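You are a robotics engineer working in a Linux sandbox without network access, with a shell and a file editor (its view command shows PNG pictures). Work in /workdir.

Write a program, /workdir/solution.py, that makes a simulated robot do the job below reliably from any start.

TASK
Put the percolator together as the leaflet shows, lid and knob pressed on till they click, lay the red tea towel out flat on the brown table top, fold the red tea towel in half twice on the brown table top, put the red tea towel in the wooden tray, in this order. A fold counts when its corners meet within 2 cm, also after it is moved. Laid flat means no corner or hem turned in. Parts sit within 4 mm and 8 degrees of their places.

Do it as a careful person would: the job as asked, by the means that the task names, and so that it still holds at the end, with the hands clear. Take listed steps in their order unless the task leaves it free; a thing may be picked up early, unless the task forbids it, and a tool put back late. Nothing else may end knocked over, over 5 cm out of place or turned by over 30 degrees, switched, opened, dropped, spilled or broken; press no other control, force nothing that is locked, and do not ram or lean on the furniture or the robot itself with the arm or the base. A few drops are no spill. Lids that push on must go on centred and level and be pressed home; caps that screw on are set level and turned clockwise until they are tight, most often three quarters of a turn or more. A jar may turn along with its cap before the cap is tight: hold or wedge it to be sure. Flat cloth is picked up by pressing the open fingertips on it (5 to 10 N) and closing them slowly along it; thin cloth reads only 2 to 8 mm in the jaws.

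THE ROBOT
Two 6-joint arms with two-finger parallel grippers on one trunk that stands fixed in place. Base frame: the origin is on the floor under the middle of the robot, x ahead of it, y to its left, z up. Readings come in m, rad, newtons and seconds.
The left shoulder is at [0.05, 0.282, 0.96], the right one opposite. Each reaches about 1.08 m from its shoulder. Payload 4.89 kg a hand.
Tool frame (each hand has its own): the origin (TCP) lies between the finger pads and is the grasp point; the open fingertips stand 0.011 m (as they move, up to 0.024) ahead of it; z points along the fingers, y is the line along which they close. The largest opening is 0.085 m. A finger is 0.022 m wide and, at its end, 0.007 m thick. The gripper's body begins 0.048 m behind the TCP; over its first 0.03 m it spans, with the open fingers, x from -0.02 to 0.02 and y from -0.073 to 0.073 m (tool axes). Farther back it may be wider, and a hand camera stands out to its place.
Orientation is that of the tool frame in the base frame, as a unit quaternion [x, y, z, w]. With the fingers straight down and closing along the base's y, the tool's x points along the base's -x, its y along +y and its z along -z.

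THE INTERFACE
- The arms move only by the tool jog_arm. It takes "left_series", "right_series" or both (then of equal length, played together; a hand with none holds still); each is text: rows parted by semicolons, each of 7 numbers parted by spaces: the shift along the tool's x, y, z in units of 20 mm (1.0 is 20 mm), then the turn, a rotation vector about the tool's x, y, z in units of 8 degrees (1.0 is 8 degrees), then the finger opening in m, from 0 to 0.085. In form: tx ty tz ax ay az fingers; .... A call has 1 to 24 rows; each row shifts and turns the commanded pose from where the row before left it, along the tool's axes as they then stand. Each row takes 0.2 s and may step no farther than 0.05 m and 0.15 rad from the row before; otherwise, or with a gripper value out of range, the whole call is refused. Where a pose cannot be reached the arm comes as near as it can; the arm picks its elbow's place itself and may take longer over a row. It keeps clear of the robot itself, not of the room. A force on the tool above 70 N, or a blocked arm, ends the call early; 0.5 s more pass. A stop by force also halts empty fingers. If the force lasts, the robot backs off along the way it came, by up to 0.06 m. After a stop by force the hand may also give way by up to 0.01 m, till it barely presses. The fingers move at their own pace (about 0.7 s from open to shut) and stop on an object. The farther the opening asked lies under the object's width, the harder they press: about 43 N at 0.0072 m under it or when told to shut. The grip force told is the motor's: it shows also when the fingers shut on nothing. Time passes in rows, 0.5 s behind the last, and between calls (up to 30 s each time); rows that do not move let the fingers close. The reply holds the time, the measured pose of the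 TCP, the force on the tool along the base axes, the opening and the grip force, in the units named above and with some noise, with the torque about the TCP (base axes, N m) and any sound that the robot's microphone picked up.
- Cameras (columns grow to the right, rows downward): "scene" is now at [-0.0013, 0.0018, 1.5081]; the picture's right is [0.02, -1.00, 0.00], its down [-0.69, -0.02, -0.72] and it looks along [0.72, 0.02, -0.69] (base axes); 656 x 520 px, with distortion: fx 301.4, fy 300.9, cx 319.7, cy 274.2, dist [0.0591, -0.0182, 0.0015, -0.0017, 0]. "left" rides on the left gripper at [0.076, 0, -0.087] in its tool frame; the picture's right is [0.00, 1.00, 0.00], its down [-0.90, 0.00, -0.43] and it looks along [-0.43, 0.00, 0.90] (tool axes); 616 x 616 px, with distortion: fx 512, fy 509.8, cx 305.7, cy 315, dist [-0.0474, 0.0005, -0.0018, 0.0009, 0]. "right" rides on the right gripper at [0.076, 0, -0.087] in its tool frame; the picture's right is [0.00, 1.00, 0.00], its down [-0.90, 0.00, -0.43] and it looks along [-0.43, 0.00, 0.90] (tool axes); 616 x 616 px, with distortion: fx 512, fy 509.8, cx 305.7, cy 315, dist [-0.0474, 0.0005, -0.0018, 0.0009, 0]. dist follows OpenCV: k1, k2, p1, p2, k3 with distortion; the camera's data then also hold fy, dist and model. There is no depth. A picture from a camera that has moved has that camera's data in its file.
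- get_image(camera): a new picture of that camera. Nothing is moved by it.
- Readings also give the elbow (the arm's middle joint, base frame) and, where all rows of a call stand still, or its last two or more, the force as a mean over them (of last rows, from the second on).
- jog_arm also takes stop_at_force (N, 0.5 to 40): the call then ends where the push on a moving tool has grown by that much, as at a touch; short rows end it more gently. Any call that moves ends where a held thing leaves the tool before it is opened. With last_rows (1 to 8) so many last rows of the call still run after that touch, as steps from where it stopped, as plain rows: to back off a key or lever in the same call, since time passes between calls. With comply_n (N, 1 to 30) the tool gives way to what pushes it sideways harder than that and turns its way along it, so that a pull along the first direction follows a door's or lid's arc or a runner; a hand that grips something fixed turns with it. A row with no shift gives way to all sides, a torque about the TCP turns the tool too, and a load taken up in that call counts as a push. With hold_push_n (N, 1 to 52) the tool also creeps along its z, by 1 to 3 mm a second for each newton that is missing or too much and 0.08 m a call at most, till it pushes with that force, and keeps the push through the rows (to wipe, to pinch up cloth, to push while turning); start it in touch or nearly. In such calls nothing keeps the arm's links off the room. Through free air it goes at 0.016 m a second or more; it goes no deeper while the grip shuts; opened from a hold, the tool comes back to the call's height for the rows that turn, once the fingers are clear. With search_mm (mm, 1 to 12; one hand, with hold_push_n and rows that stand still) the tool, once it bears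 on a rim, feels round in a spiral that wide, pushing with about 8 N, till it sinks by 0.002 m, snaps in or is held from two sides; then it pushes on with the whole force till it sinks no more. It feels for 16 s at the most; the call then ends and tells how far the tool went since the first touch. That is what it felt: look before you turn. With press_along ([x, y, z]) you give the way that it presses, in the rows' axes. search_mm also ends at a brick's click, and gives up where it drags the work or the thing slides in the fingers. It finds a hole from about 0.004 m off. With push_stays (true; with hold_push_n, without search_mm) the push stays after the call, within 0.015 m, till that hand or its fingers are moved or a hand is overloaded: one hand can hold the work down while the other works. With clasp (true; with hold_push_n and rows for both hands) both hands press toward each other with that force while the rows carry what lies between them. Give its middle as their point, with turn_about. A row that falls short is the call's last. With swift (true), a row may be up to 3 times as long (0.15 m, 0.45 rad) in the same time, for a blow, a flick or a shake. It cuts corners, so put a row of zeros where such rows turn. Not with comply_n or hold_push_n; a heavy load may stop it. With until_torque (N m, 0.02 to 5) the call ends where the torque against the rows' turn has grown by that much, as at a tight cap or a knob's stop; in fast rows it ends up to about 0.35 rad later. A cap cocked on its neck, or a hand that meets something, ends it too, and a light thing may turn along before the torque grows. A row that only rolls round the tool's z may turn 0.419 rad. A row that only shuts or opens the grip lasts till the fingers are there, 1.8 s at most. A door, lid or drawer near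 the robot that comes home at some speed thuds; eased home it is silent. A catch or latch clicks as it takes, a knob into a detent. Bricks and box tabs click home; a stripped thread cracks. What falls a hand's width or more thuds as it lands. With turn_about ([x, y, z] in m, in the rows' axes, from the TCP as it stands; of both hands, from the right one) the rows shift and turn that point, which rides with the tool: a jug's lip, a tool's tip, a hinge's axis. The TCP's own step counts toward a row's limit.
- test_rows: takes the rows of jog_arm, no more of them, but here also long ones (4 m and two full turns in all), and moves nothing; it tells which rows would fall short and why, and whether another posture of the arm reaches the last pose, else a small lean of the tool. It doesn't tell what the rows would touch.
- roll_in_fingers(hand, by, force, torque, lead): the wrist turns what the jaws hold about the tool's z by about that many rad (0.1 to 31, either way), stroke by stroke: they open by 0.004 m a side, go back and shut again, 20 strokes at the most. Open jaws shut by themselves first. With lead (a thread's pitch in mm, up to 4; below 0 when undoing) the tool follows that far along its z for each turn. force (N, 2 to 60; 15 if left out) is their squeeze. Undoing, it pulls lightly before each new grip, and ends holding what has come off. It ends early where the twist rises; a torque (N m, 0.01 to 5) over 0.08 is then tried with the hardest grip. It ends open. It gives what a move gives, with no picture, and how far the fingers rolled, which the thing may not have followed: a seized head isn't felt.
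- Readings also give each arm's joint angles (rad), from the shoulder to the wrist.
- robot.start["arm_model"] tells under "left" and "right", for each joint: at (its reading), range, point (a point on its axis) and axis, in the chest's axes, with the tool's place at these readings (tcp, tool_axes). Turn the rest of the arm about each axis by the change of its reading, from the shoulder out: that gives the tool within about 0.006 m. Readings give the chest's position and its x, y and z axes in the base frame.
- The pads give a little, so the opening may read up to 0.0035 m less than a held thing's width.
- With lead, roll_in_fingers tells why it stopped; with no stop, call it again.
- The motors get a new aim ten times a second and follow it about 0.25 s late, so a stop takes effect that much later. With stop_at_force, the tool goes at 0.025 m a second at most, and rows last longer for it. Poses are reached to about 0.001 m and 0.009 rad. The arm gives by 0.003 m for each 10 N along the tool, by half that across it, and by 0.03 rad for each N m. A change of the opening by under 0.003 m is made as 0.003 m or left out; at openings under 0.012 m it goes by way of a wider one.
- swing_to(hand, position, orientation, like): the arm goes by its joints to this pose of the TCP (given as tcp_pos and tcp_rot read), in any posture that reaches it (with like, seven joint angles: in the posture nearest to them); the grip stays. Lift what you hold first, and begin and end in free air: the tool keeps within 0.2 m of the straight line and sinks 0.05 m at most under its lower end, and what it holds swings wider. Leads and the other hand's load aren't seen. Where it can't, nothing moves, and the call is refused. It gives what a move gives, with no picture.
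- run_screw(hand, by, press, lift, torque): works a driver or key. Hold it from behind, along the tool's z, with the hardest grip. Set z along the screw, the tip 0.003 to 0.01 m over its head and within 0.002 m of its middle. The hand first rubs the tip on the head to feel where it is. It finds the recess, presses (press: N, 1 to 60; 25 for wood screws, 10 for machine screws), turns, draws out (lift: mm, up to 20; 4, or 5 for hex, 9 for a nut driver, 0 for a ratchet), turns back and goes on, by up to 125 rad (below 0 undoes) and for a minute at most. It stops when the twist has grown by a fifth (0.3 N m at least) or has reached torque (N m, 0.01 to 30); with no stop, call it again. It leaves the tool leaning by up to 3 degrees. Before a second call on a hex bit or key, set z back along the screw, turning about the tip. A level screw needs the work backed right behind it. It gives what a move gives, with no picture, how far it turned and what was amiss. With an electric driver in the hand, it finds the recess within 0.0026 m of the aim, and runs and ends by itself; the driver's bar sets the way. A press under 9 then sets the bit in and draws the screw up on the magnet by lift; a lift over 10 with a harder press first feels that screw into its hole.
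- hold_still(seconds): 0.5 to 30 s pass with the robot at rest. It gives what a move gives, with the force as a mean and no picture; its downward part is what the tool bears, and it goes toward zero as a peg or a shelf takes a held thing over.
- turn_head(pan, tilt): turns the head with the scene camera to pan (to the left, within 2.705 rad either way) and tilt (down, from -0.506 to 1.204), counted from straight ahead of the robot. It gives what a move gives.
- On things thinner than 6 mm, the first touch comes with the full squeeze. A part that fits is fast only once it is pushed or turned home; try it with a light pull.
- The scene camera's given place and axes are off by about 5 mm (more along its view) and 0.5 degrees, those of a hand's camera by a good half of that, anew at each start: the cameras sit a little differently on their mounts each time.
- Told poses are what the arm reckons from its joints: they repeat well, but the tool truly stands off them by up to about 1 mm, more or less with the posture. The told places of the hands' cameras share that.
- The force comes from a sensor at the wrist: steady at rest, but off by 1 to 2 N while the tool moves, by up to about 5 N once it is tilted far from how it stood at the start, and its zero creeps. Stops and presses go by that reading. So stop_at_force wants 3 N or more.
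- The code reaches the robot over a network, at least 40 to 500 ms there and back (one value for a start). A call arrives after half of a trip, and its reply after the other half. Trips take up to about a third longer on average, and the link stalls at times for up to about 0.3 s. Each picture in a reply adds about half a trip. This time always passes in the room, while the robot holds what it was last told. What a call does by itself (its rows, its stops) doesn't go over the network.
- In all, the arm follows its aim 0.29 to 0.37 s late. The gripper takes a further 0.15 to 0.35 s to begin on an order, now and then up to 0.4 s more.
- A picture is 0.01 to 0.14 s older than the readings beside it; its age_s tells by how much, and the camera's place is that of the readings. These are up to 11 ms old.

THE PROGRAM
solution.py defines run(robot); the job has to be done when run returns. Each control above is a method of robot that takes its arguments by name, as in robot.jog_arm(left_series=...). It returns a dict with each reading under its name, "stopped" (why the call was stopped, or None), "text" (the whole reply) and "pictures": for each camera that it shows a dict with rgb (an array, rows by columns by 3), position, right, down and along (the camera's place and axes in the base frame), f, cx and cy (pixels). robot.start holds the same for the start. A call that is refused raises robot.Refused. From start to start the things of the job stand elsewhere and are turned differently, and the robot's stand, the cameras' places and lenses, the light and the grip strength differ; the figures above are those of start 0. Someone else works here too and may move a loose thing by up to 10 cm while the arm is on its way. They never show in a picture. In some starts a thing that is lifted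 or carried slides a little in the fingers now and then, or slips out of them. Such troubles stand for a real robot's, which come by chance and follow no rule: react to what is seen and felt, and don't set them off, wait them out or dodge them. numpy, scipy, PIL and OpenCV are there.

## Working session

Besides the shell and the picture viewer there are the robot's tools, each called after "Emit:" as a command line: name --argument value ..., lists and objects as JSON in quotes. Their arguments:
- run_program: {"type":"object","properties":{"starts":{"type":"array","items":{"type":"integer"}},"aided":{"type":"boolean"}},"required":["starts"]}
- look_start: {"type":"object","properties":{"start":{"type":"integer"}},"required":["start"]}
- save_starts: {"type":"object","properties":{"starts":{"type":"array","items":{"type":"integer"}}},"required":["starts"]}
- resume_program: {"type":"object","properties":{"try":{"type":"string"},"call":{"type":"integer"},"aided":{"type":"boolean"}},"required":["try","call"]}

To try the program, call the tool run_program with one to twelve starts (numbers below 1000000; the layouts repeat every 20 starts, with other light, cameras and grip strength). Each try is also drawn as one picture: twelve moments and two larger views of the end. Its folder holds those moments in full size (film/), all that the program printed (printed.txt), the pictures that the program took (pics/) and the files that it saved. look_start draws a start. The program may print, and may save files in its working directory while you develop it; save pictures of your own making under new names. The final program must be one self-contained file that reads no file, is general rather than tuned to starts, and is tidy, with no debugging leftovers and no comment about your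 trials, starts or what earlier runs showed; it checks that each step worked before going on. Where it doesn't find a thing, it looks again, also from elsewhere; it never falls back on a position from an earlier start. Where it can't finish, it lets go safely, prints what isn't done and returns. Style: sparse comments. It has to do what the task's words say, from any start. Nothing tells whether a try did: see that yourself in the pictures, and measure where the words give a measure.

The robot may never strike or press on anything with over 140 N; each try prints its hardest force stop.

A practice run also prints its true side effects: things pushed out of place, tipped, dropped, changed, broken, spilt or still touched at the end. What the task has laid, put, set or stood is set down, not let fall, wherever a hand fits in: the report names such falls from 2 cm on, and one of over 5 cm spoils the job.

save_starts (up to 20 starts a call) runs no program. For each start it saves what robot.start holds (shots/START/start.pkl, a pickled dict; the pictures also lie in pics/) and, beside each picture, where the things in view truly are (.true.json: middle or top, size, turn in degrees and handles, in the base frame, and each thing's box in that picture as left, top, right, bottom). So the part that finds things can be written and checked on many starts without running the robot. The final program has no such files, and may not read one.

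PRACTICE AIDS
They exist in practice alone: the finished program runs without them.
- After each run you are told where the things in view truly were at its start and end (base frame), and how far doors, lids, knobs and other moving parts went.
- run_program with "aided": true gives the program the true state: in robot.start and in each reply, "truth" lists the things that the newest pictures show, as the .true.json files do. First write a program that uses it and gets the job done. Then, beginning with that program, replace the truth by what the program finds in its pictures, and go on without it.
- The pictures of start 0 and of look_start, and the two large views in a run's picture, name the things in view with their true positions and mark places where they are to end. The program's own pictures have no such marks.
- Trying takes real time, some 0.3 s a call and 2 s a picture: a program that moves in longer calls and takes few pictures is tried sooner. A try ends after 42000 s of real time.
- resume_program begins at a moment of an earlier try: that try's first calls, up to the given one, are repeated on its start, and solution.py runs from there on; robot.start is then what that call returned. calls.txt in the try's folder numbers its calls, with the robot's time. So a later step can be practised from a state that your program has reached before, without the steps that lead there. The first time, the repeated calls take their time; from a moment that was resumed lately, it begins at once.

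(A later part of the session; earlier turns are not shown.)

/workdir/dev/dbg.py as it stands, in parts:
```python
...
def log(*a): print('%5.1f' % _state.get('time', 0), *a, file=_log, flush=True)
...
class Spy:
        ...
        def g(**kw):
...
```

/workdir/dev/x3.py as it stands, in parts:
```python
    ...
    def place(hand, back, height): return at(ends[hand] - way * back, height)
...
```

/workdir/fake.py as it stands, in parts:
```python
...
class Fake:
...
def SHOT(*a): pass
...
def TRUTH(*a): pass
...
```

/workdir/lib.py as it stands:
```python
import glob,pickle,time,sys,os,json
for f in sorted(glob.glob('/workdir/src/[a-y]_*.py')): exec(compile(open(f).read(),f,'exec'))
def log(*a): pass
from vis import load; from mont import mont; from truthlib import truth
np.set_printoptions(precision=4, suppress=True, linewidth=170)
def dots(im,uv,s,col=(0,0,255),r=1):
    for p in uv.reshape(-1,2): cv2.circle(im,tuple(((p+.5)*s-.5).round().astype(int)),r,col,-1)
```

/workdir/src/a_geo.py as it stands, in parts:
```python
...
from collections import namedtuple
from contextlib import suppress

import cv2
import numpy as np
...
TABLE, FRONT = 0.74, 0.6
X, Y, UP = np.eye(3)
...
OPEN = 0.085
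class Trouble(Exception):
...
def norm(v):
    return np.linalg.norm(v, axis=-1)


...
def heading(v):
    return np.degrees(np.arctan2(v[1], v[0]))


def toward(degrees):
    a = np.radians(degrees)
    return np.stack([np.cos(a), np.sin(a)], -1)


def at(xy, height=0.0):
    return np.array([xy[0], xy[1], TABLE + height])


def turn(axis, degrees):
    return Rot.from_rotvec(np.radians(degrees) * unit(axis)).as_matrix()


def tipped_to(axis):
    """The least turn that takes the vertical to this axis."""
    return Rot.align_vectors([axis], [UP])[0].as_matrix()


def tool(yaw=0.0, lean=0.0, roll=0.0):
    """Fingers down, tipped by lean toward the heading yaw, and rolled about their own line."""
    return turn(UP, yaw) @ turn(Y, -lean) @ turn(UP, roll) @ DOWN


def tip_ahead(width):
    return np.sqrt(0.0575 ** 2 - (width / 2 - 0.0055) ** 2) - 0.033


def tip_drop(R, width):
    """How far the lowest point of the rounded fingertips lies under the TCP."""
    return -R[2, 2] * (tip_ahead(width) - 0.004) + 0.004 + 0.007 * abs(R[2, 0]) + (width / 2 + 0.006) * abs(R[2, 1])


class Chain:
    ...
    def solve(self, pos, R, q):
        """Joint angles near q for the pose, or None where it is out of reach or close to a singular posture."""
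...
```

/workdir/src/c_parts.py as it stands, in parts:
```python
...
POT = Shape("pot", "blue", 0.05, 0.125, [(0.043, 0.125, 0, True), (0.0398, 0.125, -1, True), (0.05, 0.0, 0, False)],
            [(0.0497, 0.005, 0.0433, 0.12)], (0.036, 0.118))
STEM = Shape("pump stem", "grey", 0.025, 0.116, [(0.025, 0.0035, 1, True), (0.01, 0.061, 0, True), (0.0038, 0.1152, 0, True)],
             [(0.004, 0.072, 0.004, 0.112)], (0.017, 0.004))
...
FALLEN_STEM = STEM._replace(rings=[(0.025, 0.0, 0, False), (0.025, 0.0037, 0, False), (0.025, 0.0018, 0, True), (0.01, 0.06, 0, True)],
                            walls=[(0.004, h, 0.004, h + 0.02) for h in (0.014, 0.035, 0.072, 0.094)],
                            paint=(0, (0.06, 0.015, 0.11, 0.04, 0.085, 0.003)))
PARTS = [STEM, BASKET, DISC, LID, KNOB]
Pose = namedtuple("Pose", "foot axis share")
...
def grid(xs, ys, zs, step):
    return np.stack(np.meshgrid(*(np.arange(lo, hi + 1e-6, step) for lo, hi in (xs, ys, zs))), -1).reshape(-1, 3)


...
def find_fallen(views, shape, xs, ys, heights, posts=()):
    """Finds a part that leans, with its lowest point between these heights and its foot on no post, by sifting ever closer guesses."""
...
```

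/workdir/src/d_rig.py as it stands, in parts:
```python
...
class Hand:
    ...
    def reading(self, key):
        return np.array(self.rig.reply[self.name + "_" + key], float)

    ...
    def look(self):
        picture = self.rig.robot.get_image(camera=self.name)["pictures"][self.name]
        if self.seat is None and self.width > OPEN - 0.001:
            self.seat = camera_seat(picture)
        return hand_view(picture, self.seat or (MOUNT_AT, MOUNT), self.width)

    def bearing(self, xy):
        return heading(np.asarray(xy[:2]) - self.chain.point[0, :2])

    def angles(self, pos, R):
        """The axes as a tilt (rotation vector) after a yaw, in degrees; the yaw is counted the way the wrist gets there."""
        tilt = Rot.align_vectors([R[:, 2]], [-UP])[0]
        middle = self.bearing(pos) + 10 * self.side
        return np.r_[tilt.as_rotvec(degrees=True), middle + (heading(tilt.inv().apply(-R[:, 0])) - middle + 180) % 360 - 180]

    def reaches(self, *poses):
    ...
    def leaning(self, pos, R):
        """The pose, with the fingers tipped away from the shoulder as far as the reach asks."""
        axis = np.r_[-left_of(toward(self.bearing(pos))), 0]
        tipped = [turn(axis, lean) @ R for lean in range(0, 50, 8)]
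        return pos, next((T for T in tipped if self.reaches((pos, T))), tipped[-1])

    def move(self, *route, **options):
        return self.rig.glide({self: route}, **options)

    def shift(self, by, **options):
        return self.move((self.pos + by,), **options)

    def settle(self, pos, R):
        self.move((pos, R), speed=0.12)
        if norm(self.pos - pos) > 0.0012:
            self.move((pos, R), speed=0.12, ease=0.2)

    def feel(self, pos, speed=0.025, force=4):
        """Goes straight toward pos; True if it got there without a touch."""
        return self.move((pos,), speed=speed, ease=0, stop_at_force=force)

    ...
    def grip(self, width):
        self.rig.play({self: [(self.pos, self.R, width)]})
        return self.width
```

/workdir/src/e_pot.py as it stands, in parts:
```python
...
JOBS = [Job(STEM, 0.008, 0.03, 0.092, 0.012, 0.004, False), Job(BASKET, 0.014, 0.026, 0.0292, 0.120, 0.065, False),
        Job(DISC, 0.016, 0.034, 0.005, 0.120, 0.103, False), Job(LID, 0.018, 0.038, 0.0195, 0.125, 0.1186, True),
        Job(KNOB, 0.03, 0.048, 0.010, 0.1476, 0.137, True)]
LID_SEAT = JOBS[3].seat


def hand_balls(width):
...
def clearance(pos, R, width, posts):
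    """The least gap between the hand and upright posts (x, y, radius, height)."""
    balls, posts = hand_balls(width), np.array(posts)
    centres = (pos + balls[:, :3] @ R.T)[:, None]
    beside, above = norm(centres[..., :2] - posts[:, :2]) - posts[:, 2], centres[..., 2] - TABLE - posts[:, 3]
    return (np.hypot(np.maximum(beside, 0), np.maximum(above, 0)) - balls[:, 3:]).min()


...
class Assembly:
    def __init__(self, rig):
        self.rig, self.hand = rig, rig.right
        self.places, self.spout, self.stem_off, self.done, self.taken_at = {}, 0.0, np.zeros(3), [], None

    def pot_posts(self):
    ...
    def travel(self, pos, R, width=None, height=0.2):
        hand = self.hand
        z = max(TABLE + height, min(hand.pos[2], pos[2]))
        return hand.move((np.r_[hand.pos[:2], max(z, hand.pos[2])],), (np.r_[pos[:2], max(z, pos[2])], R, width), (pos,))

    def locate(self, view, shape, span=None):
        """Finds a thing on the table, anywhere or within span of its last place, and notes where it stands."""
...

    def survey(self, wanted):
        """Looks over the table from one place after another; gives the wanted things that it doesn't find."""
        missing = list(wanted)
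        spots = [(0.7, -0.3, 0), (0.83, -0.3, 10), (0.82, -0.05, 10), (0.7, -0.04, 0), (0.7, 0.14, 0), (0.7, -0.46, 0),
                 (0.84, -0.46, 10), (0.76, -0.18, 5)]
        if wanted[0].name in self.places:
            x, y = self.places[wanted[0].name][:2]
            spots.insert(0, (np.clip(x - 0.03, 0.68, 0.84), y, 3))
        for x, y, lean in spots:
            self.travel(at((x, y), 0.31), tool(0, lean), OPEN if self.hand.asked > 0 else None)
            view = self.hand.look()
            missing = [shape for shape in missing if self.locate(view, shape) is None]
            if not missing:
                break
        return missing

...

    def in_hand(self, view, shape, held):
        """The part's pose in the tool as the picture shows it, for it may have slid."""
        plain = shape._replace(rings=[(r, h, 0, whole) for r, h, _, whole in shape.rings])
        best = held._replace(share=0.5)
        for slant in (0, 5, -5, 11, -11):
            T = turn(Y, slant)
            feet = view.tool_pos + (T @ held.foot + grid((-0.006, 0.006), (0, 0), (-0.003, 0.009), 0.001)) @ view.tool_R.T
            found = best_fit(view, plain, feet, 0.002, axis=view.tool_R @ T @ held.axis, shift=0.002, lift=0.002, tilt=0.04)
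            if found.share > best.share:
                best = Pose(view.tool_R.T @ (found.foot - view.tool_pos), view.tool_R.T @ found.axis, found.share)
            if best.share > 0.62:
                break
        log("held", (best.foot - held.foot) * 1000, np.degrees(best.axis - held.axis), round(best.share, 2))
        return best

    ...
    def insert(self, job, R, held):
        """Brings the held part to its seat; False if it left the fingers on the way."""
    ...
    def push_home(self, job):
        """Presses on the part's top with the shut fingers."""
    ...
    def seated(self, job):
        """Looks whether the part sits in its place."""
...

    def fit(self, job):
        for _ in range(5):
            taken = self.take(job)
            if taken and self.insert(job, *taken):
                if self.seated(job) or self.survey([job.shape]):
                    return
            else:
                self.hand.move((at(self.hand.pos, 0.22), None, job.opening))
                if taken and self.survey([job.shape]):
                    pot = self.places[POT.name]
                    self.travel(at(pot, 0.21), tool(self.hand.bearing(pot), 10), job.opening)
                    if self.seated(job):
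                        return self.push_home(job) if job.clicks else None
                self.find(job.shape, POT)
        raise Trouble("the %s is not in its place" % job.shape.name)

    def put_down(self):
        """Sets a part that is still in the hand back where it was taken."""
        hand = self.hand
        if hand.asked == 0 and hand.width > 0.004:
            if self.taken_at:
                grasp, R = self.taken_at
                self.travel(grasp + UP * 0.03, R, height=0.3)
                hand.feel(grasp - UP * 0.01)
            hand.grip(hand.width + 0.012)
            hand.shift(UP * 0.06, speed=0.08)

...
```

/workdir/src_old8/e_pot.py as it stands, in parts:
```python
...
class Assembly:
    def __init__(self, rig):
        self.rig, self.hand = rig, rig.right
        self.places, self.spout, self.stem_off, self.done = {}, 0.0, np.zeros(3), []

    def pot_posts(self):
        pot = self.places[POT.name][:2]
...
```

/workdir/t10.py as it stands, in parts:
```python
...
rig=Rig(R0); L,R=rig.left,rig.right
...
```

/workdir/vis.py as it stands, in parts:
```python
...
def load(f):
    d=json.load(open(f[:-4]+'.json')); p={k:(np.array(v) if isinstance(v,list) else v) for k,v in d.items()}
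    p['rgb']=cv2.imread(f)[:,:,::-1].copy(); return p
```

```bash
cd /workdir && python3 - <<'E'
s=open('src/e_pot.py').read()
def rep(a,b):
    global s
    assert s.count(a)==1,a
    s=s.replace(a,b)
rep('''LID_SEAT = JOBS[3].seat
''','''LID_SEAT = JOBS[3].seat
LEAFLET_X = 1.06
''')
rep('''        self.places, self.spout, self.stem_off, self.done, self.taken_at = {}, 0.0, np.zeros(3), [], None
''','''        self.places, self.spout, self.stem_off, self.done = {}, 0.0, np.zeros(3), []
        self.taken_at, self.fallen = None, None
''')
a=s.index('    def survey(self, wanted):'); b=s.index('    def in_hand(')
s=s[:a]+'''    def lookouts(self, shape):
        """Views of the table from one place after another, first of where this thing was."""
        spots = [(0.7, -0.3, 0), (0.83, -0.3, 10), (0.82, -0.05, 10), (0.7, -0.04, 0), (0.7, 0.14, 0), (0.7, -0.46, 0),
                 (0.84, -0.46, 10), (0.76, -0.18, 5)]
        if shape.name in self.places:
            x, y = self.places[shape.name][:2]
            spots.insert(0, (np.clip(x - 0.03, 0.68, 0.84), y, 3))
        for x, y, lean in spots:
            self.travel(at((x, y), 0.31), tool(0, lean), OPEN if self.hand.asked > 0 else None)
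            yield self.hand.look()

    def survey(self, missing):
        """Looks over the table for these things; gives those that it doesn't find."""
        for view in self.lookouts(missing[0]):
            missing = [shape for shape in missing if self.locate(view, shape) is None]
            if not missing:
                break
        return missing

    def find(self, *wanted):
        missing = self.survey(wanted)
        if missing:
            raise Trouble("the %s was not found standing on the table" % missing[0].name)

    def examine(self, shape, foot, axis, heights):
        """Looks from two sides at a part that seems to lie about there; True if it does."""
        views = []
        for side in (-1, 1):
            self.travel(*self.hand.leaning(foot + axis * shape.top / 2 + [-0.06, 0.055 * side, 0.19], tool()), OPEN)
            views.append(self.hand.look())
        found = find_fallen(views, shape, *(foot[:2, None] + [-0.03, 0.03]), heights)
        log("examine", shape.name, found.foot, found.axis, round(np.degrees(np.arccos(found.axis[2]))), round(found.share, 2), TRUTH(shape))
        if found.share > 0.6:
            self.places[shape.name] = at(found.foot)
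            self.fallen = found if found.foot[2] > TABLE + 0.0025 else None
        return found.share > 0.6

    def trace(self, job):
        """Looks for a part that the fingers have missed or lost; True if it has dropped into its place."""
        shape = FALLEN_STEM if job.shape is STEM else job.shape
        for view in self.lookouts(shape):
            foot = self.locate(view, job.shape)
            if foot is not None:
                self.examine(shape, foot, UP, (0, 0.01))
                return False
            found = find_fallen([view], shape, (FRONT, LEAFLET_X - 0.06), (-0.55, 0.12), (0, 0.004), self.posts(job.shape))
            log("fallen?", found.foot, found.axis, round(found.share, 2))
            if found.share > 0.5 and self.examine(shape, found.foot, found.axis, (0, 0.02)):
                return False
        pot = self.places[POT.name]
        self.travel(at(pot, 0.21), tool(self.hand.bearing(pot), 10), job.opening)
        if self.seated(job):
            return True
        shape, highest = (STEM_TOP, 0.01) if job.shape is STEM else (shape, 0.14)
        if not self.examine(shape, at(pot, job.seat), UP, (job.seat - 0.002, highest)):
            raise Trouble("the %s was not found" % shape.name)
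        return False

    def held_at(self, job, foot, R, axis=UP):
        return foot + axis * (job.tips + tip_drop(tipped_to(axis).T @ R, job.grip))

    def plan(self, job, foot, axis):
        """The tool's axes for taking the part and for setting it in the pot."""
        hand, pot = self.hand, self.places[POT.name]
        options = []
        for lean in (10, 18, 26, 34):
            for swing in (0, 20, -20, 40, -40, 60, -60, 80, -80, 100, -100):
                R = tipped_to(axis) @ tool(hand.bearing(foot) + swing, lean)
                grasp = self.held_at(job, foot, R, axis)
                gap = min(clearance(grasp + axis * h, R, job.opening, self.posts(job.shape)) for h in (0, 0.03, 0.06))
                options.append((lean / 10 + abs(swing) / 50 + 400 * max(0, 0.015 - gap), lean, grasp, R))
        for _, lean, grasp, R in sorted(options, key=lambda o: o[0]):
            over = tool(hand.bearing(pot), lean)
            if hand.reaches((grasp, R), (grasp + UP * 0.17, R), (self.held_at(job, pot + UP * (max(job.entry, 0.125) + 0.05), over), over)):
                return R, over
        raise Trouble("the %s is out of reach" % job.shape.name)

    def take(self, job):
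        """Grips the part; gives the axes to carry it with and its pose in the tool, or None."""
        hand, shape = self.hand, job.shape
        fallen, self.fallen = self.fallen, None
        foot, axis = fallen[:2] if fallen else (self.places[shape.name], UP)
        R, over = self.plan(job, foot, axis)
        self.travel(foot + axis * (shape.top + 0.045), R, job.opening)
        foot = foot if fallen else self.locate(hand.look(), shape, 0.02)
        if foot is None:
            return None
        grasp = self.held_at(job, foot, R, axis)
        hand.settle(self.held_at(job._replace(tips=shape.top + 0.004, grip=job.opening), foot, R, axis), R)
        hand.feel(grasp)
        log("down", (hand.pos - grasp) * 1000, hand.force)
        if norm(hand.pos - grasp) < 0.003 and abs(hand.grip(0) - job.grip) < 0.005:
            self.taken_at = grasp, R
            return over, Pose(hand.R.T @ (foot - hand.pos), hand.R.T @ axis, 1.0)
        hand.grip(job.opening)
        return None

    def plan_standing(self, job, foot, axis):
        """A grip across the fallen stem's rod, and the pose in which that stands it on a free place."""
        hand, others = self.hand, self.posts(STEM)
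        posts = others + [(FRONT + 50, 0, 50, -0.008), (LEAFLET_X + 50, 0, 50, 0.3)]
        spots = [p for p in grid((FRONT + 0.07, FRONT + 0.2), (-0.43, -0.13), (TABLE, TABLE), 0.03)
                 if min(norm(p[:2] - post[:2]) - post[2] for post in others) > STEM.radius + 0.02]
        for swing, lean, roll in product((0, 12, -12, 24, -24), (70, 85, 55, 100, 112), (0, 180)):
            R = tipped_to(axis) @ tool(heading(axis) + swing, lean, roll)
            grasp = foot + 0.083 * axis - R[:, 2] * (tip_ahead(job.grip) - 0.009)
            grasp[2] = max(grasp[2], TABLE + 0.001 + tip_drop(R, job.grip))
            if (min(clearance(grasp - back * R[:, 2], R, job.opening, posts) for back in (0, 0.03, 0.06)) < 0.002
                    or not hand.reaches((grasp, R), (grasp - 0.06 * R[:, 2], R), (at(grasp, 0.27), R))):
                continue
            for spot, yaw in product(sorted(spots, key=lambda p: p[0] + 0.1 * abs(p[1] + 0.3)), (0, 30, -30)):
                upright = tool(yaw, min(lean, 90), roll)
                down = spot + UP * STEM.radius * norm((upright @ R.T @ axis)[:2]) + upright @ R.T @ (grasp - foot)
                if (min(clearance(down - back * upright[:, 2], upright, job.opening, posts) for back in (0, 0.04)) > 0.012
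                        and hand.reaches((at(down, 0.27), upright), (down, upright))):
                    return grasp, R, down, upright, spot
        raise Trouble("the fallen stem is out of reach")

    def stand_up(self, job):
        hand = self.hand
        grasp, R, down, upright, spot = self.plan_standing(job, *self.fallen[:2])
        log("stand up", grasp, hand.angles(grasp, R), down, hand.angles(down, upright))
        self.fallen = None
        self.travel(grasp - 0.06 * R[:, 2], R, job.opening, 0.27)
        hand.settle(grasp - 0.025 * R[:, 2], R)
        hand.feel(grasp)
        log("down", (hand.pos - grasp) * 1000, hand.force)
        if abs(hand.grip(0) - job.grip) < 0.004:
            SHOT("across", [hand])
            self.travel(down + UP * 0.012, upright, height=0.27)
            if hand.width > job.grip - 0.004:
                self.places[STEM.name] = spot
                SHOT("upright", [hand])
                hand.feel(down - UP * 0.008, 0.008)
                log("stood", (hand.pos - down) * 1000, hand.force, TRUTH(STEM))
        hand.grip(job.opening)
        hand.shift(-0.04 * hand.R[:, 2], speed=0.08)

'''+s[b:]
a=s.index('    def fit(self, job):'); b=s.index('    def put_down(')
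s=s[:a]+'''    def fit(self, job):
        for _ in range(6):
            if self.fallen and job.shape is STEM and self.fallen.axis[2] < 0.87:
                self.stand_up(job)
            taken = self.take(job)
            if taken and self.insert(job, *taken):
                if self.seated(job) or self.survey([job.shape]):
                    return
            else:
                self.hand.move((at(self.hand.pos, 0.22), None, job.opening))
                if self.trace(job):
                    return self.push_home(job) if job.clicks else None
        raise Trouble("the %s is not in its place" % job.shape.name)

'''+s[b:]
open('src/e_pot.py','w').write(s)
s=open('src/c_parts.py').read()
rep('''PARTS = [''','''STEM_TOP = STEM._replace(rings=STEM.rings[1:], walls=FALLEN_STEM.walls[2:], paint=(0, np.linspace(0.075, 0.112, 6)))
PARTS = [''')
open('src/c_parts.py','w').write(s)
s=open('src/a_geo.py').read()
rep('''from contextlib import suppress
''','''from contextlib import suppress
from itertools import product
''')
open('src/a_geo.py','w').write(s)
E
sed -n 1,40p t10.py | cut -c1-220
cat > t41.py <<'E'
# kinematic check of plan_standing over places and headings
exec(open('fake.py').read().split("if __name__=='__main__':\n  for n")[0])
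import json
names={'percolator pot':'pot','pump stem':'pump stem','grounds basket':'basket','spreader disc':'spreader disc','percolator lid':'lid','lid knob':'knob'}
ok=bad=0; rng=np.random.default_rng(1); leans=[]
for n in map(int,sys.argv[1:]):
    d=json.load(open('shots/%d/pics/000_scene.true.json'%n)); d=d if isinstance(d,list) else d['things']
    for k in range(6):
        f=Fake(); f.taut=1; rig.robot=f; rig.reply=f.r; L.asked=R.asked=OPEN
        A=Assembly(rig)
        for t in d:
            if t['name'] in names: A.places[names[t['name']]]=at(t['centre'])
            if t['name']=='percolator pot': A.spout=t['yaw']
        f.posts=A.posts(STEM)+[(FRONT+50,0,50,0)]
        while 1:
            h=rng.uniform(0,360); axis=np.r_[toward(h)*np.sin(1.752),np.cos(1.752)]; foot=at(A.places['pump stem'][:2]+rng.normal(size=2)*0.025,0.0246)
            if all(norm((foot+s*axis)[:2]-p[:2])>p[2]+r for p in A.posts(STEM) for s,r in((0,0.02),(0.06,0.01),(0.116,0.004))) and 0.61<(foot+0.116*axis)[0]<1.03: break
        A.fallen=Pose(foot,axis,1); t0=time.time(); got=[]
        globals()['log']=lambda *a: got.append(a)
        try:
            A.stand_up(JOBS[0]); A.travel(at(A.places['pump stem'],0.16),A.plan(JOBS[0],A.places['pump stem'],UP)[0]); ok+=1
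            print(n,foot[:2].round(2),round(h),got[0][2].round(),got[0][3].round(2),got[0][4].round(),f.low[0],len(f.bad),f.bad[:1],'%.1fs'%(time.time()-t0))
        except Trouble as e: bad+=1; print(n,foot[:2].round(2),round(h),'FAIL %.1fs'%(time.time()-t0))
print(ok,bad)
E
python3 t41.py 0 1 2 3 4 5 6 7 8 9 10 11
```

```text
exec(open('lib.py').read())
st=pickle.load(open('shots/15/start.pkl','rb'))
class R0: start=st
rig=Rig(R0); L,R=rig.left,rig.right
pot=Assembly(rig); pot.places[POT.name]=at((0.85,-0.40)); pot.spout=90; pot.done=list(PARTS)
def towel_for(n):
    t=Towel(rig,pot.pot_posts()); T=truth(n)['wooden tray inside']; t.tray=Oblong(np.array(T['top'][:2]),toward(T['yaw']+90),*TRAY); return t
def lean(p): return p and (round(np.degrees(np.arccos(min(1,-p.R[2,2])))),round(heading(p.R[:2,0])))
if __name__=='__main__':
  for n in range(20):
    t=towel_for(n); length=0.42; mid=min(0.03,t.room(0.84)[1]-0.02-length/2); out=[]
    for hem,inw,k in(((0.712,mid-length/2),(0,1.),2),((0.712,mid+length/2),(0,-1.),4)):
        try: out.append(lean(t.scoop(L,np.array(hem),np.array(inw),k)))
        except Again: out.append(None)
    T=trailing(tool(),Y[:2],35); e=on_tips((0.712,mid+length/2-FLAP),T,0.009)
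    print(n,np.round(t.room(),3),np.round(t.room(0.84),3),round(mid,3),out,round(clearance(e,T,0.0,[(*p,0.002,0.03) for p in t.rim()]),3))
0 [ 0.73 -0.25] 184 [  2. -30.   0.   4.] [ 0.65 -0.29  0.83] [  35.  -61.    0. -150.] 0.001 0 [] 0.2s
0 [ 0.73 -0.24] 342 [ 16.  11.   0. -19.] [ 0.65 -0.29  0.82] [ 42. -74.   0.  30.] 0.0 6 [('right', [0.641, -0.296, 0.817], 85)] 0.2s
0 [ 0.73 -0.24] 298 [ 21.  25.   0. -63.] [ 0.65 -0.28  0.83] [  0. -70.   0.   0.] -0.0 0 [] 0.9s
0 [ 0.71 -0.24] 10 FAIL 0.2s
0 [ 0.71 -0.27] 119 [-27. -15.   0. 119.] [ 0.65 -0.28  0.83] [  0. -70.   0.   0.] 0.001 0 [] 0.2s
0 [ 0.71 -0.25] 73 [-29.   9.   0.  73.] [ 0.65 -0.28  0.83] [  0. -70.   0.   0.] 0.001 0 [] 0.1s
1 [ 0.71 -0.34] 101 FAIL 0.0s
1 [ 0.63 -0.37] 346 [  7.  30.   0. -14.] [ 0.65 -0.34  0.83] [  0. -70.   0.   0.] 0.001 0 [] 0.1s
1 [ 0.65 -0.38] 42 [-20.  23.   0.  42.] [ 0.65 -0.34  0.83] [  0. -70.   0.   0.] 0.001 0 [] 0.1s
1 [ 0.66 -0.37] 94 [-15.  -1.   0.  94.] [ 0.65 -0.35  0.82] [ 42. -74.   0.  30.] 0.001 3 [('right', [0.623, -0.367, 0.819], 85)] 0.2s
1 [ 0.7  -0.36] 295 [ 28.  13.   0. -65.] [ 0.65 -0.34  0.83] [  0. -70.   0.   0.] 0.001 0 [] 0.1s
1 [ 0.7  -0.38] 69 [-28.  11.   0.  69.] [ 0.65 -0.34  0.83] [  0. -70.   0.   0.] 0.001 0 [] 0.1s
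2 [ 0.76 -0.29] 29 FAIL 0.0s
2 [ 0.76 -0.32] 316 FAIL 0.0s
2 [ 0.8  -0.34] 3 FAIL 0.3s
2 [ 0.79 -0.33] 301 FAIL 0.0s
2 [ 0.82 -0.32] 54 FAIL 0.0s
2 [ 0.78 -0.29] 319 [ 10.  12.   0. -41.] [ 0.65 -0.19  0.82] [  0. -85.   0.   0.] 0.001 1 [('right', [0.613, -0.19, 0.819], 85)] 0.2s
3 [ 0.76 -0.1 ] 277 [ 30.   4.   0. -83.] [ 0.65 -0.28  0.83] [  0. -70.   0.   0.] 0.001 0 [] 0.2s
3 [ 0.82 -0.09] 23 FAIL 0.7s
3 [ 0.81 -0.06] 135 [-21. -22.   0. 135.] [ 0.65 -0.28  0.83] [  0. -70.   0.   0.] 0.001 0 [] 0.2s
3 [ 0.81 -0.07] 64 FAIL 3.2s
3 [ 0.83 -0.13] 94 [-29. -14.   0.  93.] [ 0.65 -0.28  0.83] [  0. -70.   0.   0.] -0.0 0 [] 1.5s
3 [ 0.8 -0.1] 228 [  23.  -20.    0. -132.] [ 0.65 -0.28  0.83] [  0. -70.   0.   0.] 0.001 0 [] 0.2s
4 [ 0.77 -0.17] 235 [  25.  -17.    0. -125.] [ 0.65 -0.31  0.83] [  0. -70.   0.   0.] 0.001 0 [] 0.2s
4 [ 0.8  -0.16] 228 [  22.  -20.    0. -132.] [ 0.65 -0.31  0.83] [  0. -70.   0.   0.] 0.001 0 [] 0.2s
4 [ 0.76 -0.22] 196 [  8. -29.   0.  16.] [ 0.65 -0.32  0.83] [  35.  -61.    0. -150.] 0.001 0 [] 0.2s
4 [ 0.78 -0.2 ] 46 [-27.  -7.   0.  47.] [ 0.65 -0.32  0.82] [ 42. -74.   0.  30.] -0.002 4 [('right', [0.63, -0.335, 0.818], 85)] 0.3s
4 [ 0.76 -0.17] 239 [  26.  -15.    0. -121.] [ 0.65 -0.31  0.83] [  0. -70.   0.   0.] 0.001 0 [] 0.2s
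4 [ 0.74 -0.25] 302 [ 26.  16.   0. -58.] [ 0.65 -0.31  0.83] [  0. -70.   0.   0.] 0.001 0 [] 0.2s
5 [ 0.85 -0.31] 161 [-10. -29.   0. 161.] [ 0.65 -0.22  0.83] [  0. -70.   0.   0.] 0.001 0 [] 0.2s
5 [ 0.8  -0.31] 73 FAIL 1.3s
5 [ 0.78 -0.28] 113 [-28. -12.   0. 113.] [ 0.65 -0.22  0.83] [  0. -70.   0.   0.] 0.001 0 [] 0.2s
5 [ 0.79 -0.29] 279 FAIL 0.0s
5 [ 0.78 -0.31] 215 FAIL 0.0s
5 [ 0.78 -0.29] 77 FAIL 2.4s
6 [ 0.79 -0.08] 189 [  5. -30.   0.   9.] [ 0.65 -0.14  0.83] [  35.  -61.    0. -150.] 0.001 0 [] 0.2s
6 [ 0.76 -0.08] 145 [-18. -25.   0. 145.] [ 0.65 -0.13  0.83] [  0. -70.   0.   0.] 0.001 0 [] 0.2s
6 [ 0.83 -0.08] 45 FAIL 0.5s
6 [ 0.82 -0.08] 141 [-19. -24.   0. 141.] [ 0.65 -0.13  0.83] [  0. -70.   0.   0.] 0.001 0 [] 0.2s
6 [ 0.77 -0.07] 250 FAIL 0.0s
6 [ 0.8  -0.04] 142 [-19. -24.   0. 142.] [ 0.65 -0.13  0.83] [  0. -70.   0.   0.] 0.001 0 [] 0.2s
7 [ 0.79 -0.4 ] 231 [  24.  -19.    0. -129.] [ 0.65 -0.31  0.83] [  0. -70.   0.   0.] 0.001 0 [] 0.2s
7 [ 0.8  -0.45] 181 [   1.  -30.    0. -179.] [ 0.65 -0.31  0.83] [  0. -70.   0.   0.] 0.001 0 [] 0.2s
7 [ 0.78 -0.43] 350 [ 26.  10.   0. -11.] [ 0.65 -0.32  0.82] [ 42. -74.   0.  30.] -0.002 6 [('right', [0.873, -0.481, 0.985], 28)] 0.4s
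7 [ 0.83 -0.39] 159 [-11. -28.   0. 159.] [ 0.65 -0.31  0.83] [  0. -70.   0.   0.] 0.001 0 [] 0.2s
7 [ 0.77 -0.42] 306 [ 25.  18.   0. -54.] [ 0.65 -0.31  0.83] [  0. -70.   0.   0.] 0.001 1 [('right', [0.835, -0.521, 0.994], 30)] 0.2s
7 [ 0.76 -0.4 ] 227 [  22.  -21.    0. -133.] [ 0.65 -0.31  0.83] [  0. -70.   0.   0.] 0.001 0 [] 0.2s
8 [ 0.72 -0.24] 202 [  12.  -28.    0. -158.] [ 0.65 -0.31  0.83] [  0. -70.   0.   0.] 0.001 0 [] 0.2s
8 [ 0.76 -0.21] 218 [  19.  -24.    0. -142.] [ 0.65 -0.31  0.83] [  0. -70.   0.   0.] 0.001 0 [] 0.2s
8 [ 0.72 -0.27] 217 [  18.  -24.    0. -143.] [ 0.65 -0.31  0.83] [  0. -70.   0.   0.] 0.001 0 [] 0.2s
8 [ 0.68 -0.21] 90 [-30.  -0.   0.  90.] [ 0.65 -0.31  0.83] [  0. -70.   0.   0.] 0.001 0 [] 0.2s
8 [ 0.71 -0.27] 220 [  20.  -23.    0. -140.] [ 0.65 -0.31  0.83] [  0. -70.   0.   0.] 0.001 0 [] 0.2s
8 [ 0.68 -0.27] 243 [  14.   -7.    0. -117.] [ 0.65 -0.32  0.82] [ 42. -74.   0.  30.] 0.001 4 [('right', [0.632, -0.332, 0.818], 85)] 0.2s
9 [ 0.66 -0.38] 343 [  9.  29.   0. -17.] [ 0.65 -0.34  0.83] [  0. -70.   0.   0.] 0.001 0 [] 0.2s
9 [ 0.69 -0.39] 52 [ 3. 28.  0. 51.] [ 0.65 -0.35  0.82] [ 42. -74.   0.  30.] -0.002 4 [('right', [0.628, -0.362, 0.818], 85)] 0.2s
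9 [ 0.66 -0.4 ] 48 [-23.  20.   0.  48.] [ 0.65 -0.34  0.83] [  0. -70.   0.   0.] 0.001 0 [] 0.2s
9 [ 0.68 -0.37] 345 [  8.  29.   0. -15.] [ 0.65 -0.34  0.83] [  0. -70.   0.   0.] 0.001 0 [] 0.1s
9 [ 0.64 -0.36] 8 [-4. 30.  0.  8.] [ 0.65 -0.34  0.83] [  0. -70.   0.   0.] 0.001 0 [] 0.1s
9 [ 0.64 -0.38] 34 [-17.  25.   0.  34.] [ 0.65 -0.34  0.83] [  0. -70.   0.   0.] 0.001 0 [] 0.1s
10 [ 0.82 -0.12] 95 [-29. -15.   0.  94.] [ 0.65 -0.4   0.83] [  0. -70.   0.   0.] -0.0 0 [] 1.2s
10 [ 0.8  -0.11] 267 FAIL 0.0s
10 [ 0.81 -0.07] 12 FAIL 0.3s
10 [ 0.81 -0.07] 56 FAIL 2.2s
10 [ 0.83 -0.09] 29 FAIL 1.6s
10 [ 0.82 -0.06] 167 [ -7. -30.   0. 167.] [ 0.65 -0.4   0.83] [  0. -70.   0.   0.] 0.001 0 [] 0.2s
11 [ 0.89 -0.44] 8 FAIL 1.6s
11 [ 0.88 -0.45] 33 FAIL 1.9s
11 [ 0.91 -0.45] 122 FAIL 0.4s
11 [ 0.89 -0.47] 122 [-26. -16.   0. 122.] [ 0.65 -0.25  0.83] [  0. -70.   0.   0.] 0.001 0 [] 0.2s
11 [ 0.89 -0.43] 41 FAIL 1.9s
11 [ 0.86 -0.44] 227 [  22.  -21.    0. -133.] [ 0.65 -0.25  0.83] [  0. -70.   0.   0.] 0.001 0 [] 0.2s
49 23
```

```bash
cd /workdir && cat > t42.py <<'E'
exec(open('t10.py').read().split("if __name__")[0])
print(R.chain.range, R.chain.used, R.chain.point, R.chain.axis)
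q0=R.reading("joint angles")[R.chain.used]
for x in (0.65,0.75,0.85):
  for yaw in (0,30,-30):
    q=q0.copy(); out=[]
    for lean in range(0,131,5):
        k=R.chain.solve(at((x,-0.3),0.085),tool(yaw,lean),q)
        if k is None: break
        q=k
    print(x,yaw,lean,q.round(2))
E
python3 t42.py
```

```text
[[-2.9671  2.9671]
 [-1.6581  1.9548]
 [ 0.0349  2.8623]
 [-1.1519  4.7648]
 [-2.9671  2.9671]
 [-3.0543  3.0543]] [0, 1, 3, 4, 5, 6] [[ 0.0603 -0.4199  0.96  ]
 [ 0.0609 -0.2819  0.96  ]
 [ 0.1094 -0.4131  1.3822]
 [ 0.4955 -0.4147  1.3143]
 [ 0.496  -0.2877  1.3143]
 [ 0.5961 -0.288   1.2144]] [[ 0.      0.      1.    ]
 [ 0.004   1.      0.    ]
 [ 0.004   1.      0.    ]
 [-0.004  -1.      0.    ]
 [-1.      0.004  -0.0011]
 [ 0.0011  0.0001 -1.    ]]
0.65 0 85 [-0.04  1.09  2.18  4.66  1.53 -0.01]
0.65 30 90 [-0.36  1.14  2.11  4.69  0.69 -0.11]
0.65 -30 95 [ 0.26  1.2   1.86  4.63  2.36 -0.  ]
0.75 0 100 [-0.03  1.25  1.76  4.67  1.54  0.  ]
0.75 30 100 [-0.28  1.26  1.7   4.66  0.77  0.09]
0.75 -30 110 [ 0.2   1.4   1.38  4.69  2.27 -0.23]
0.85 0 125 [-0.02  1.59  1.01  4.69  1.55  0.01]
0.85 30 120 [-0.21  1.55  1.01  4.7   0.92  0.36]
0.85 -30 130 [ 0.12  1.88  0.31  4.58  2.05 -0.45]
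```

```bash
cd /workdir && python3 - <<'E'
s=open('src/e_pot.py').read()
a=s.index('    def plan_standing('); b=s.index('    def in_hand(')
s=s[:a]+'''    def has_room(self, pos, R, width):
        """Whether the hand can come to this pose from above and along its fingers, beside the stem."""
        posts = self.posts(STEM) + [(FRONT + 50, 0, 50, -0.008), (LEAFLET_X + 50, 0, 50, 0.3)]
        way = [(pos - back * R[:, 2], R) for back in (0, 0.02, 0.045)] + [(pos + UP * 0.05, R), (at(pos, 0.24), R)]
        return all(clearance(*pose, width, posts) > 0.003 for pose in way) and self.hand.reaches(*way)

    def plan_righting(self, job, foot, axis):
        """A grip across the fallen stem's rod, and the pose that stands it on a free place, or else lays it nearer."""
        posts = np.array(self.posts(STEM))
        spots = grid((FRONT + 0.07, FRONT + 0.22), (-0.43, -0.13), (TABLE, TABLE), 0.03)
        own = tipped_to(axis) @ turn(UP, heading(axis))
        for tilt, leans, yaws in ((0, (70, 55, 78), (0, 30, -30)), (100, (100, 85, 115, 130, 145, 70), (180, 135, -135, 90, -90))):
            goals = []
            for spot, yaw in product(spots, yaws):
                new_foot, axes = spot + UP * STEM.radius * toward(tilt)[1], turn(UP, yaw) @ turn(Y, tilt)
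                line = np.linspace(new_foot, new_foot + STEM.top * axes[:, 2], 5)[:, None, :2]
                room = min((norm(line - posts[:, :2]) - posts[:, 2]).min(), line[-1, 0, 0] - FRONT + 0.03, 0.09)
                goals += [(line[-2, 0, 0] - 4 * room, new_foot, axes)] * int(room > 0.04)
            for swing, lean, roll in product((0, 12, -12, 24, -24), leans, (0, 180)):
                R = own @ tool(swing, lean, roll)
                grasp = foot + 0.083 * axis - R[:, 2] * (tip_ahead(job.grip) - 0.009)
                grasp[2] = max(grasp[2], TABLE + 0.001 + tip_drop(R, job.grip))
                for _, new_foot, axes in sorted(goals, key=lambda goal: goal[0])[:40 * self.has_room(grasp, R, job.opening)]:
                    down = new_foot + axes @ own.T @ (grasp - foot), axes @ own.T @ R
                    if self.has_room(*down, job.opening):
                        return (grasp, R), down, Pose(new_foot, axes[:, 2], 1.0)
        raise Trouble("the fallen stem is out of reach")

    def right_stem(self, job):
        """Tries to stand the fallen stem up; True if it should be standing now."""
        hand, fallen, self.fallen = self.hand, self.fallen, None
        (grasp, R), (down, final), goal = self.plan_righting(job, fallen.foot, fallen.axis)
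        log("right", grasp, hand.angles(grasp, R), down, hand.angles(down, final), goal)
        self.travel(grasp - 0.045 * R[:, 2], R, job.opening, 0.24)
        hand.settle(grasp - 0.022 * R[:, 2], R)
        hand.feel(grasp)
        log("down", (hand.pos - grasp) * 1000, hand.force)
        if abs(hand.grip(0) - job.grip) < 0.004:
            SHOT("across", [hand])
            self.travel(down + UP * 0.012, final, height=0.24)
        held = abs(hand.width - job.grip) < 0.004
        if held:
            self.places[STEM.name] = at(goal.foot)
            SHOT("upright", [hand])
            hand.feel(down - UP * 0.006, 0.008)
            log("stood", (hand.pos - down) * 1000, hand.force, TRUTH(STEM))
        hand.grip(job.opening)
        hand.shift(-0.04 * hand.R[:, 2], speed=0.08)
        return held and goal.axis[2] > 0.9

'''+s[b:]
old=s[s.index('            if self.fallen and job.shape is STEM'):s.index('            if taken and self.insert')]
s=s.replace(old,'''            lying = job.shape is STEM and self.fallen and self.fallen.axis[2] < 0.87
            taken = (not lying or self.right_stem(job)) and self.take(job)
''')
open('src/e_pot.py','w').write(s)
E
python3 - <<'E'
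s=open('/workdir/t41.py').read()
a=s.index('        try:\n'); b=s.index('print(ok,bad)')
s=s[:a]+'''        try:
            for it in range(3):
                if A.right_stem(JOBS[0]): break
                A.fallen=[g for g in got if g[0]=='right'][-1][5]
            A.travel(at(A.places['pump stem'],0.16),A.plan(JOBS[0],A.places['pump stem'],UP)[0]); ok+=it<2
            if it or f.bad: print(n,foot[:2].round(2),round(h),it,[(g[2].round(),g[3].round(2),g[4].round()) for g in got if g[0]=='right'][:1],f.low[0],len(f.bad),f.bad[:1],'%.1fs'%(time.time()-t0))
        except Trouble as e: bad+=1; print(n,foot[:2].round(2),round(h),'FAIL',it,'%.1fs'%(time.time()-t0))
'''+s[b:]
open('/workdir/t41.py','w').write(s)
E
python3 t41.py 0 1 2 3 4 5 6 7 8 9 10 11 12 13 14 15 16 17 18 19
```

```text
0 [ 0.71 -0.24] 10 1 [(array([  3., -14.,   0.,  10.]), array([ 0.67, -0.21,  0.77]), array([-15.,  -0.,   0., -90.]))] -0.004 0 [] 0.3s
1 [ 0.71 -0.34] 101 FAIL 0 0.1s
2 [ 0.76 -0.29] 29 FAIL 0 0.1s
2 [ 0.76 -0.32] 316 FAIL 0 0.1s
2 [ 0.8  -0.34] 3 1 [(array([-0.,  0.,  0.,  3.]), array([ 0.67, -0.51,  0.77]), array([  0.,   0.,   0., -90.]))] -0.004 0 [] 0.4s
2 [ 0.79 -0.33] 301 FAIL 0 0.1s
2 [ 0.82 -0.32] 54 1 [(array([  46.,  -15.,    0., -140.]), array([ 0.67, -0.5 ,  0.77]), array([-46., -15.,   0.,  76.]))] -0.006 0 [] 0.4s
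3 [ 0.82 -0.09] 23 1 [(array([ 17., -41.,   0.,  23.]), array([ 0.68, -0.2 ,  0.76]), array([ 32.,  32.,   0., 135.]))] -0.004 0 [] 0.4s
3 [ 0.81 -0.07] 64 1 [(array([13., -6.,  0., 64.]), array([ 0.68, -0.2 ,  0.77]), array([ 11.,  11.,   0., 135.]))] -0.004 0 [] 0.5s
4 [ 0.78 -0.2 ] 46 0 [(array([-33.,  -2.,   0.,  46.]), array([ 0.65, -0.42,  0.83]), array([-32., -71.,   0., -24.]))] -0.002 1 [('right', [0.837, -0.113, 0.98], 33)] 0.2s
5 [ 0.8  -0.31] 73 1 [(array([28., -9.,  0., 73.]), array([ 0.67, -0.12,  0.77]), array([30., -0.,  0., 90.]))] -0.004 0 [] 0.3s
5 [ 0.79 -0.29] 279 FAIL 0 0.1s
5 [ 0.78 -0.31] 215 FAIL 0 0.1s
5 [ 0.78 -0.29] 77 1 [(array([14., -3.,  0., 77.]), array([ 0.67, -0.11,  0.77]), array([15., -0.,  0., 90.]))] -0.004 0 [] 0.3s
6 [ 0.83 -0.08] 45 1 [(array([ 10., -10.,   0.,  45.]), array([ 0.7 , -0.05,  0.77]), array([15., -0.,  0., 90.]))] -0.004 0 [] 0.5s
6 [ 0.77 -0.07] 250 FAIL 0 0.1s
7 [ 0.78 -0.43] 350 1 [(array([  0.,   0.,   0., -10.]), array([ 0.67, -0.51,  0.77]), array([ -0.,  -0.,   0., -90.]))] -0.004 0 [] 0.4s
7 [ 0.77 -0.42] 306 0 [(array([ 25.,  18.,   0., -54.]), array([ 0.65, -0.43,  0.83]), array([  0., -70.,   0.,   0.]))] 0.001 1 [('right', [0.831, -0.515, 0.976], 30)] 0.2s
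9 [ 0.69 -0.39] 52 0 [(array([-9., 37.,  0., 54.]), array([ 0.65, -0.44,  0.83]), array([ 28., -64.,   0.,  24.]))] -0.002 3 [('right', [0.764, -0.315, 0.987], 36)] 0.2s
10 [ 0.8  -0.11] 267 FAIL 0 0.1s
10 [ 0.81 -0.07] 12 1 [(array([  3., -14.,   0.,  12.]), array([ 0.67, -0.51,  0.77]), array([-15.,  -0.,   0., -90.]))] -0.004 0 [] 0.5s
10 [ 0.81 -0.07] 56 1 [(array([12., -8.,  0., 56.]), array([ 0.67, -0.51,  0.77]), array([-15.,  -0.,   0., -90.]))] -0.004 0 [] 0.6s
10 [ 0.83 -0.09] 29 1 [(array([  7., -13.,   0.,  29.]), array([ 0.67, -0.51,  0.77]), array([-15.,  -0.,   0., -90.]))] -0.004 0 [] 0.4s
11 [ 0.89 -0.44] 8 1 [(array([  2., -14.,   0.,   8.]), array([ 0.74, -0.48,  0.77]), array([ -11.,   11.,    0., -135.]))] -0.004 0 [] 0.3s
11 [ 0.88 -0.45] 33 1 [(array([  8., -12.,   0.,  33.]), array([ 0.74, -0.48,  0.77]), array([ -11.,   11.,    0., -135.]))] -0.004 0 [] 0.3s
11 [ 0.91 -0.45] 122 FAIL 0 0.1s
11 [ 0.89 -0.43] 41 1 [(array([ 10., -11.,   0.,  41.]), array([ 0.74, -0.48,  0.77]), array([ -11.,   11.,    0., -135.]))] -0.004 0 [] 0.3s
12 [ 0.92 -0.3 ] 24 1 [(array([ 12., -27.,   0.,  24.]), array([ 0.67, -0.5 ,  0.77]), array([-30.,  -0.,   0., -90.]))] -0.004 0 [] 0.4s
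13 [0.84 0.01] 50 1 [(array([  23.,  -19.,    0., -130.]), array([ 0.67, -0.5 ,  0.77]), array([-30.,  -0.,   0.,  90.]))] -0.004 0 [] 0.6s
13 [ 0.85 -0.  ] 17 1 [(array([ -1., -31.,   0.,  22.]), array([ 0.67, -0.5 ,  0.77]), array([-30.,  10.,   0., -85.]))] -0.005 0 [] 0.5s
13 [0.86 0.03] 96 1 [(array([ 16.,  -9.,   0., 100.]), array([ 0.67, -0.51,  0.77]), array([-15.,  11.,   0., -86.]))] -0.005 0 [] 0.7s
13 [0.89 0.01] 299 FAIL 0 0.1s
14 [ 0.84 -0.12] 71 1 [(array([  14.,   -5.,    0., -109.]), array([ 0.67, -0.51,  0.77]), array([-15.,  -0.,   0.,  90.]))] -0.004 0 [] 0.6s
14 [ 0.82 -0.06] 63 1 [(array([13., -7.,  0., 63.]), array([ 0.67, -0.51,  0.77]), array([-15.,  -0.,   0., -90.]))] -0.004 0 [] 0.6s
14 [ 0.79 -0.04] 300 1 [(array([  0.,   0.,   0., -60.]), array([ 0.67, -0.51,  0.77]), array([ -0.,   0.,   0., -90.]))] -0.004 0 [] 0.3s
14 [ 0.83 -0.08] 58 1 [(array([12., -8.,  0., 58.]), array([ 0.67, -0.51,  0.77]), array([-15.,  -0.,   0., -90.]))] -0.004 0 [] 0.6s
15 [0.67 0.06] 71 1 [(array([-0.,  0.,  0., 71.]), array([ 0.64, -0.34,  0.77]), array([  -0.,   -0.,    0., -135.]))] -0.004 0 [] 0.5s
15 [0.68 0.05] 293 FAIL 0 0.1s
16 [ 0.67 -0.07] 61 0 [(array([-20.,  11.,   0.,  61.]), array([ 0.65, -0.44,  0.83]), array([ 39., -68.,   0.,  30.]))] 0.001 1 [('right', [0.72, 0.017, 0.977], 22)] 0.2s
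16 [ 0.62 -0.14] 33 1 [(array([  8., -12.,   0.,  33.]), array([ 0.67, -0.51,  0.77]), array([-15.,  -0.,   0., -90.]))] -0.004 0 [] 0.3s
17 [ 0.93 -0.37] 57 1 [(array([12., -8.,  0., 57.]), array([ 0.77, -0.48,  0.77]), array([ -11.,   11.,    0., -135.]))] -0.004 0 [] 0.4s
17 [ 0.92 -0.36] 37 1 [(array([  9., -12.,   0.,  37.]), array([ 0.77, -0.48,  0.77]), array([ -11.,   11.,    0., -135.]))] -0.004 0 [] 0.3s
18 [ 0.92 -0.38] 330 1 [(array([ -7., -13.,   0., -30.]), array([ 0.67, -0.51,  0.77]), array([-15.,  -0.,   0., -90.]))] -0.004 0 [] 0.3s
18 [ 0.91 -0.36] 273 0 [(array([ 30.,   1.,   0., -87.]), array([ 0.65, -0.43,  0.83]), array([ -0., -70.,   0.,   0.]))] 0.001 1 [('right', [0.919, -0.471, 0.978], 30)] 0.2s
18 [ 0.87 -0.42] 58 0 [(array([-25.,   1.,   0.,  58.]), array([ 0.65, -0.44,  0.83]), array([ 24., -74.,   0.,  18.]))] 0.0 1 [('right', [0.917, -0.321, 0.977], 25)] 0.3s
19 [ 0.74 -0.35] 35 1 [(array([-0.,  0.,  0., 35.]), array([ 0.67, -0.51,  0.77]), array([  0.,  -0.,   0., -90.]))] -0.004 0 [] 0.4s
19 [ 0.75 -0.31] 321 0 [(array([ 19.,  24.,   0., -39.]), array([ 0.65, -0.43,  0.83]), array([  0., -70.,   0.,   0.]))] 0.001 2 [('right', [0.839, -0.381, 0.976], 30)] 0.2s
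109 11
```

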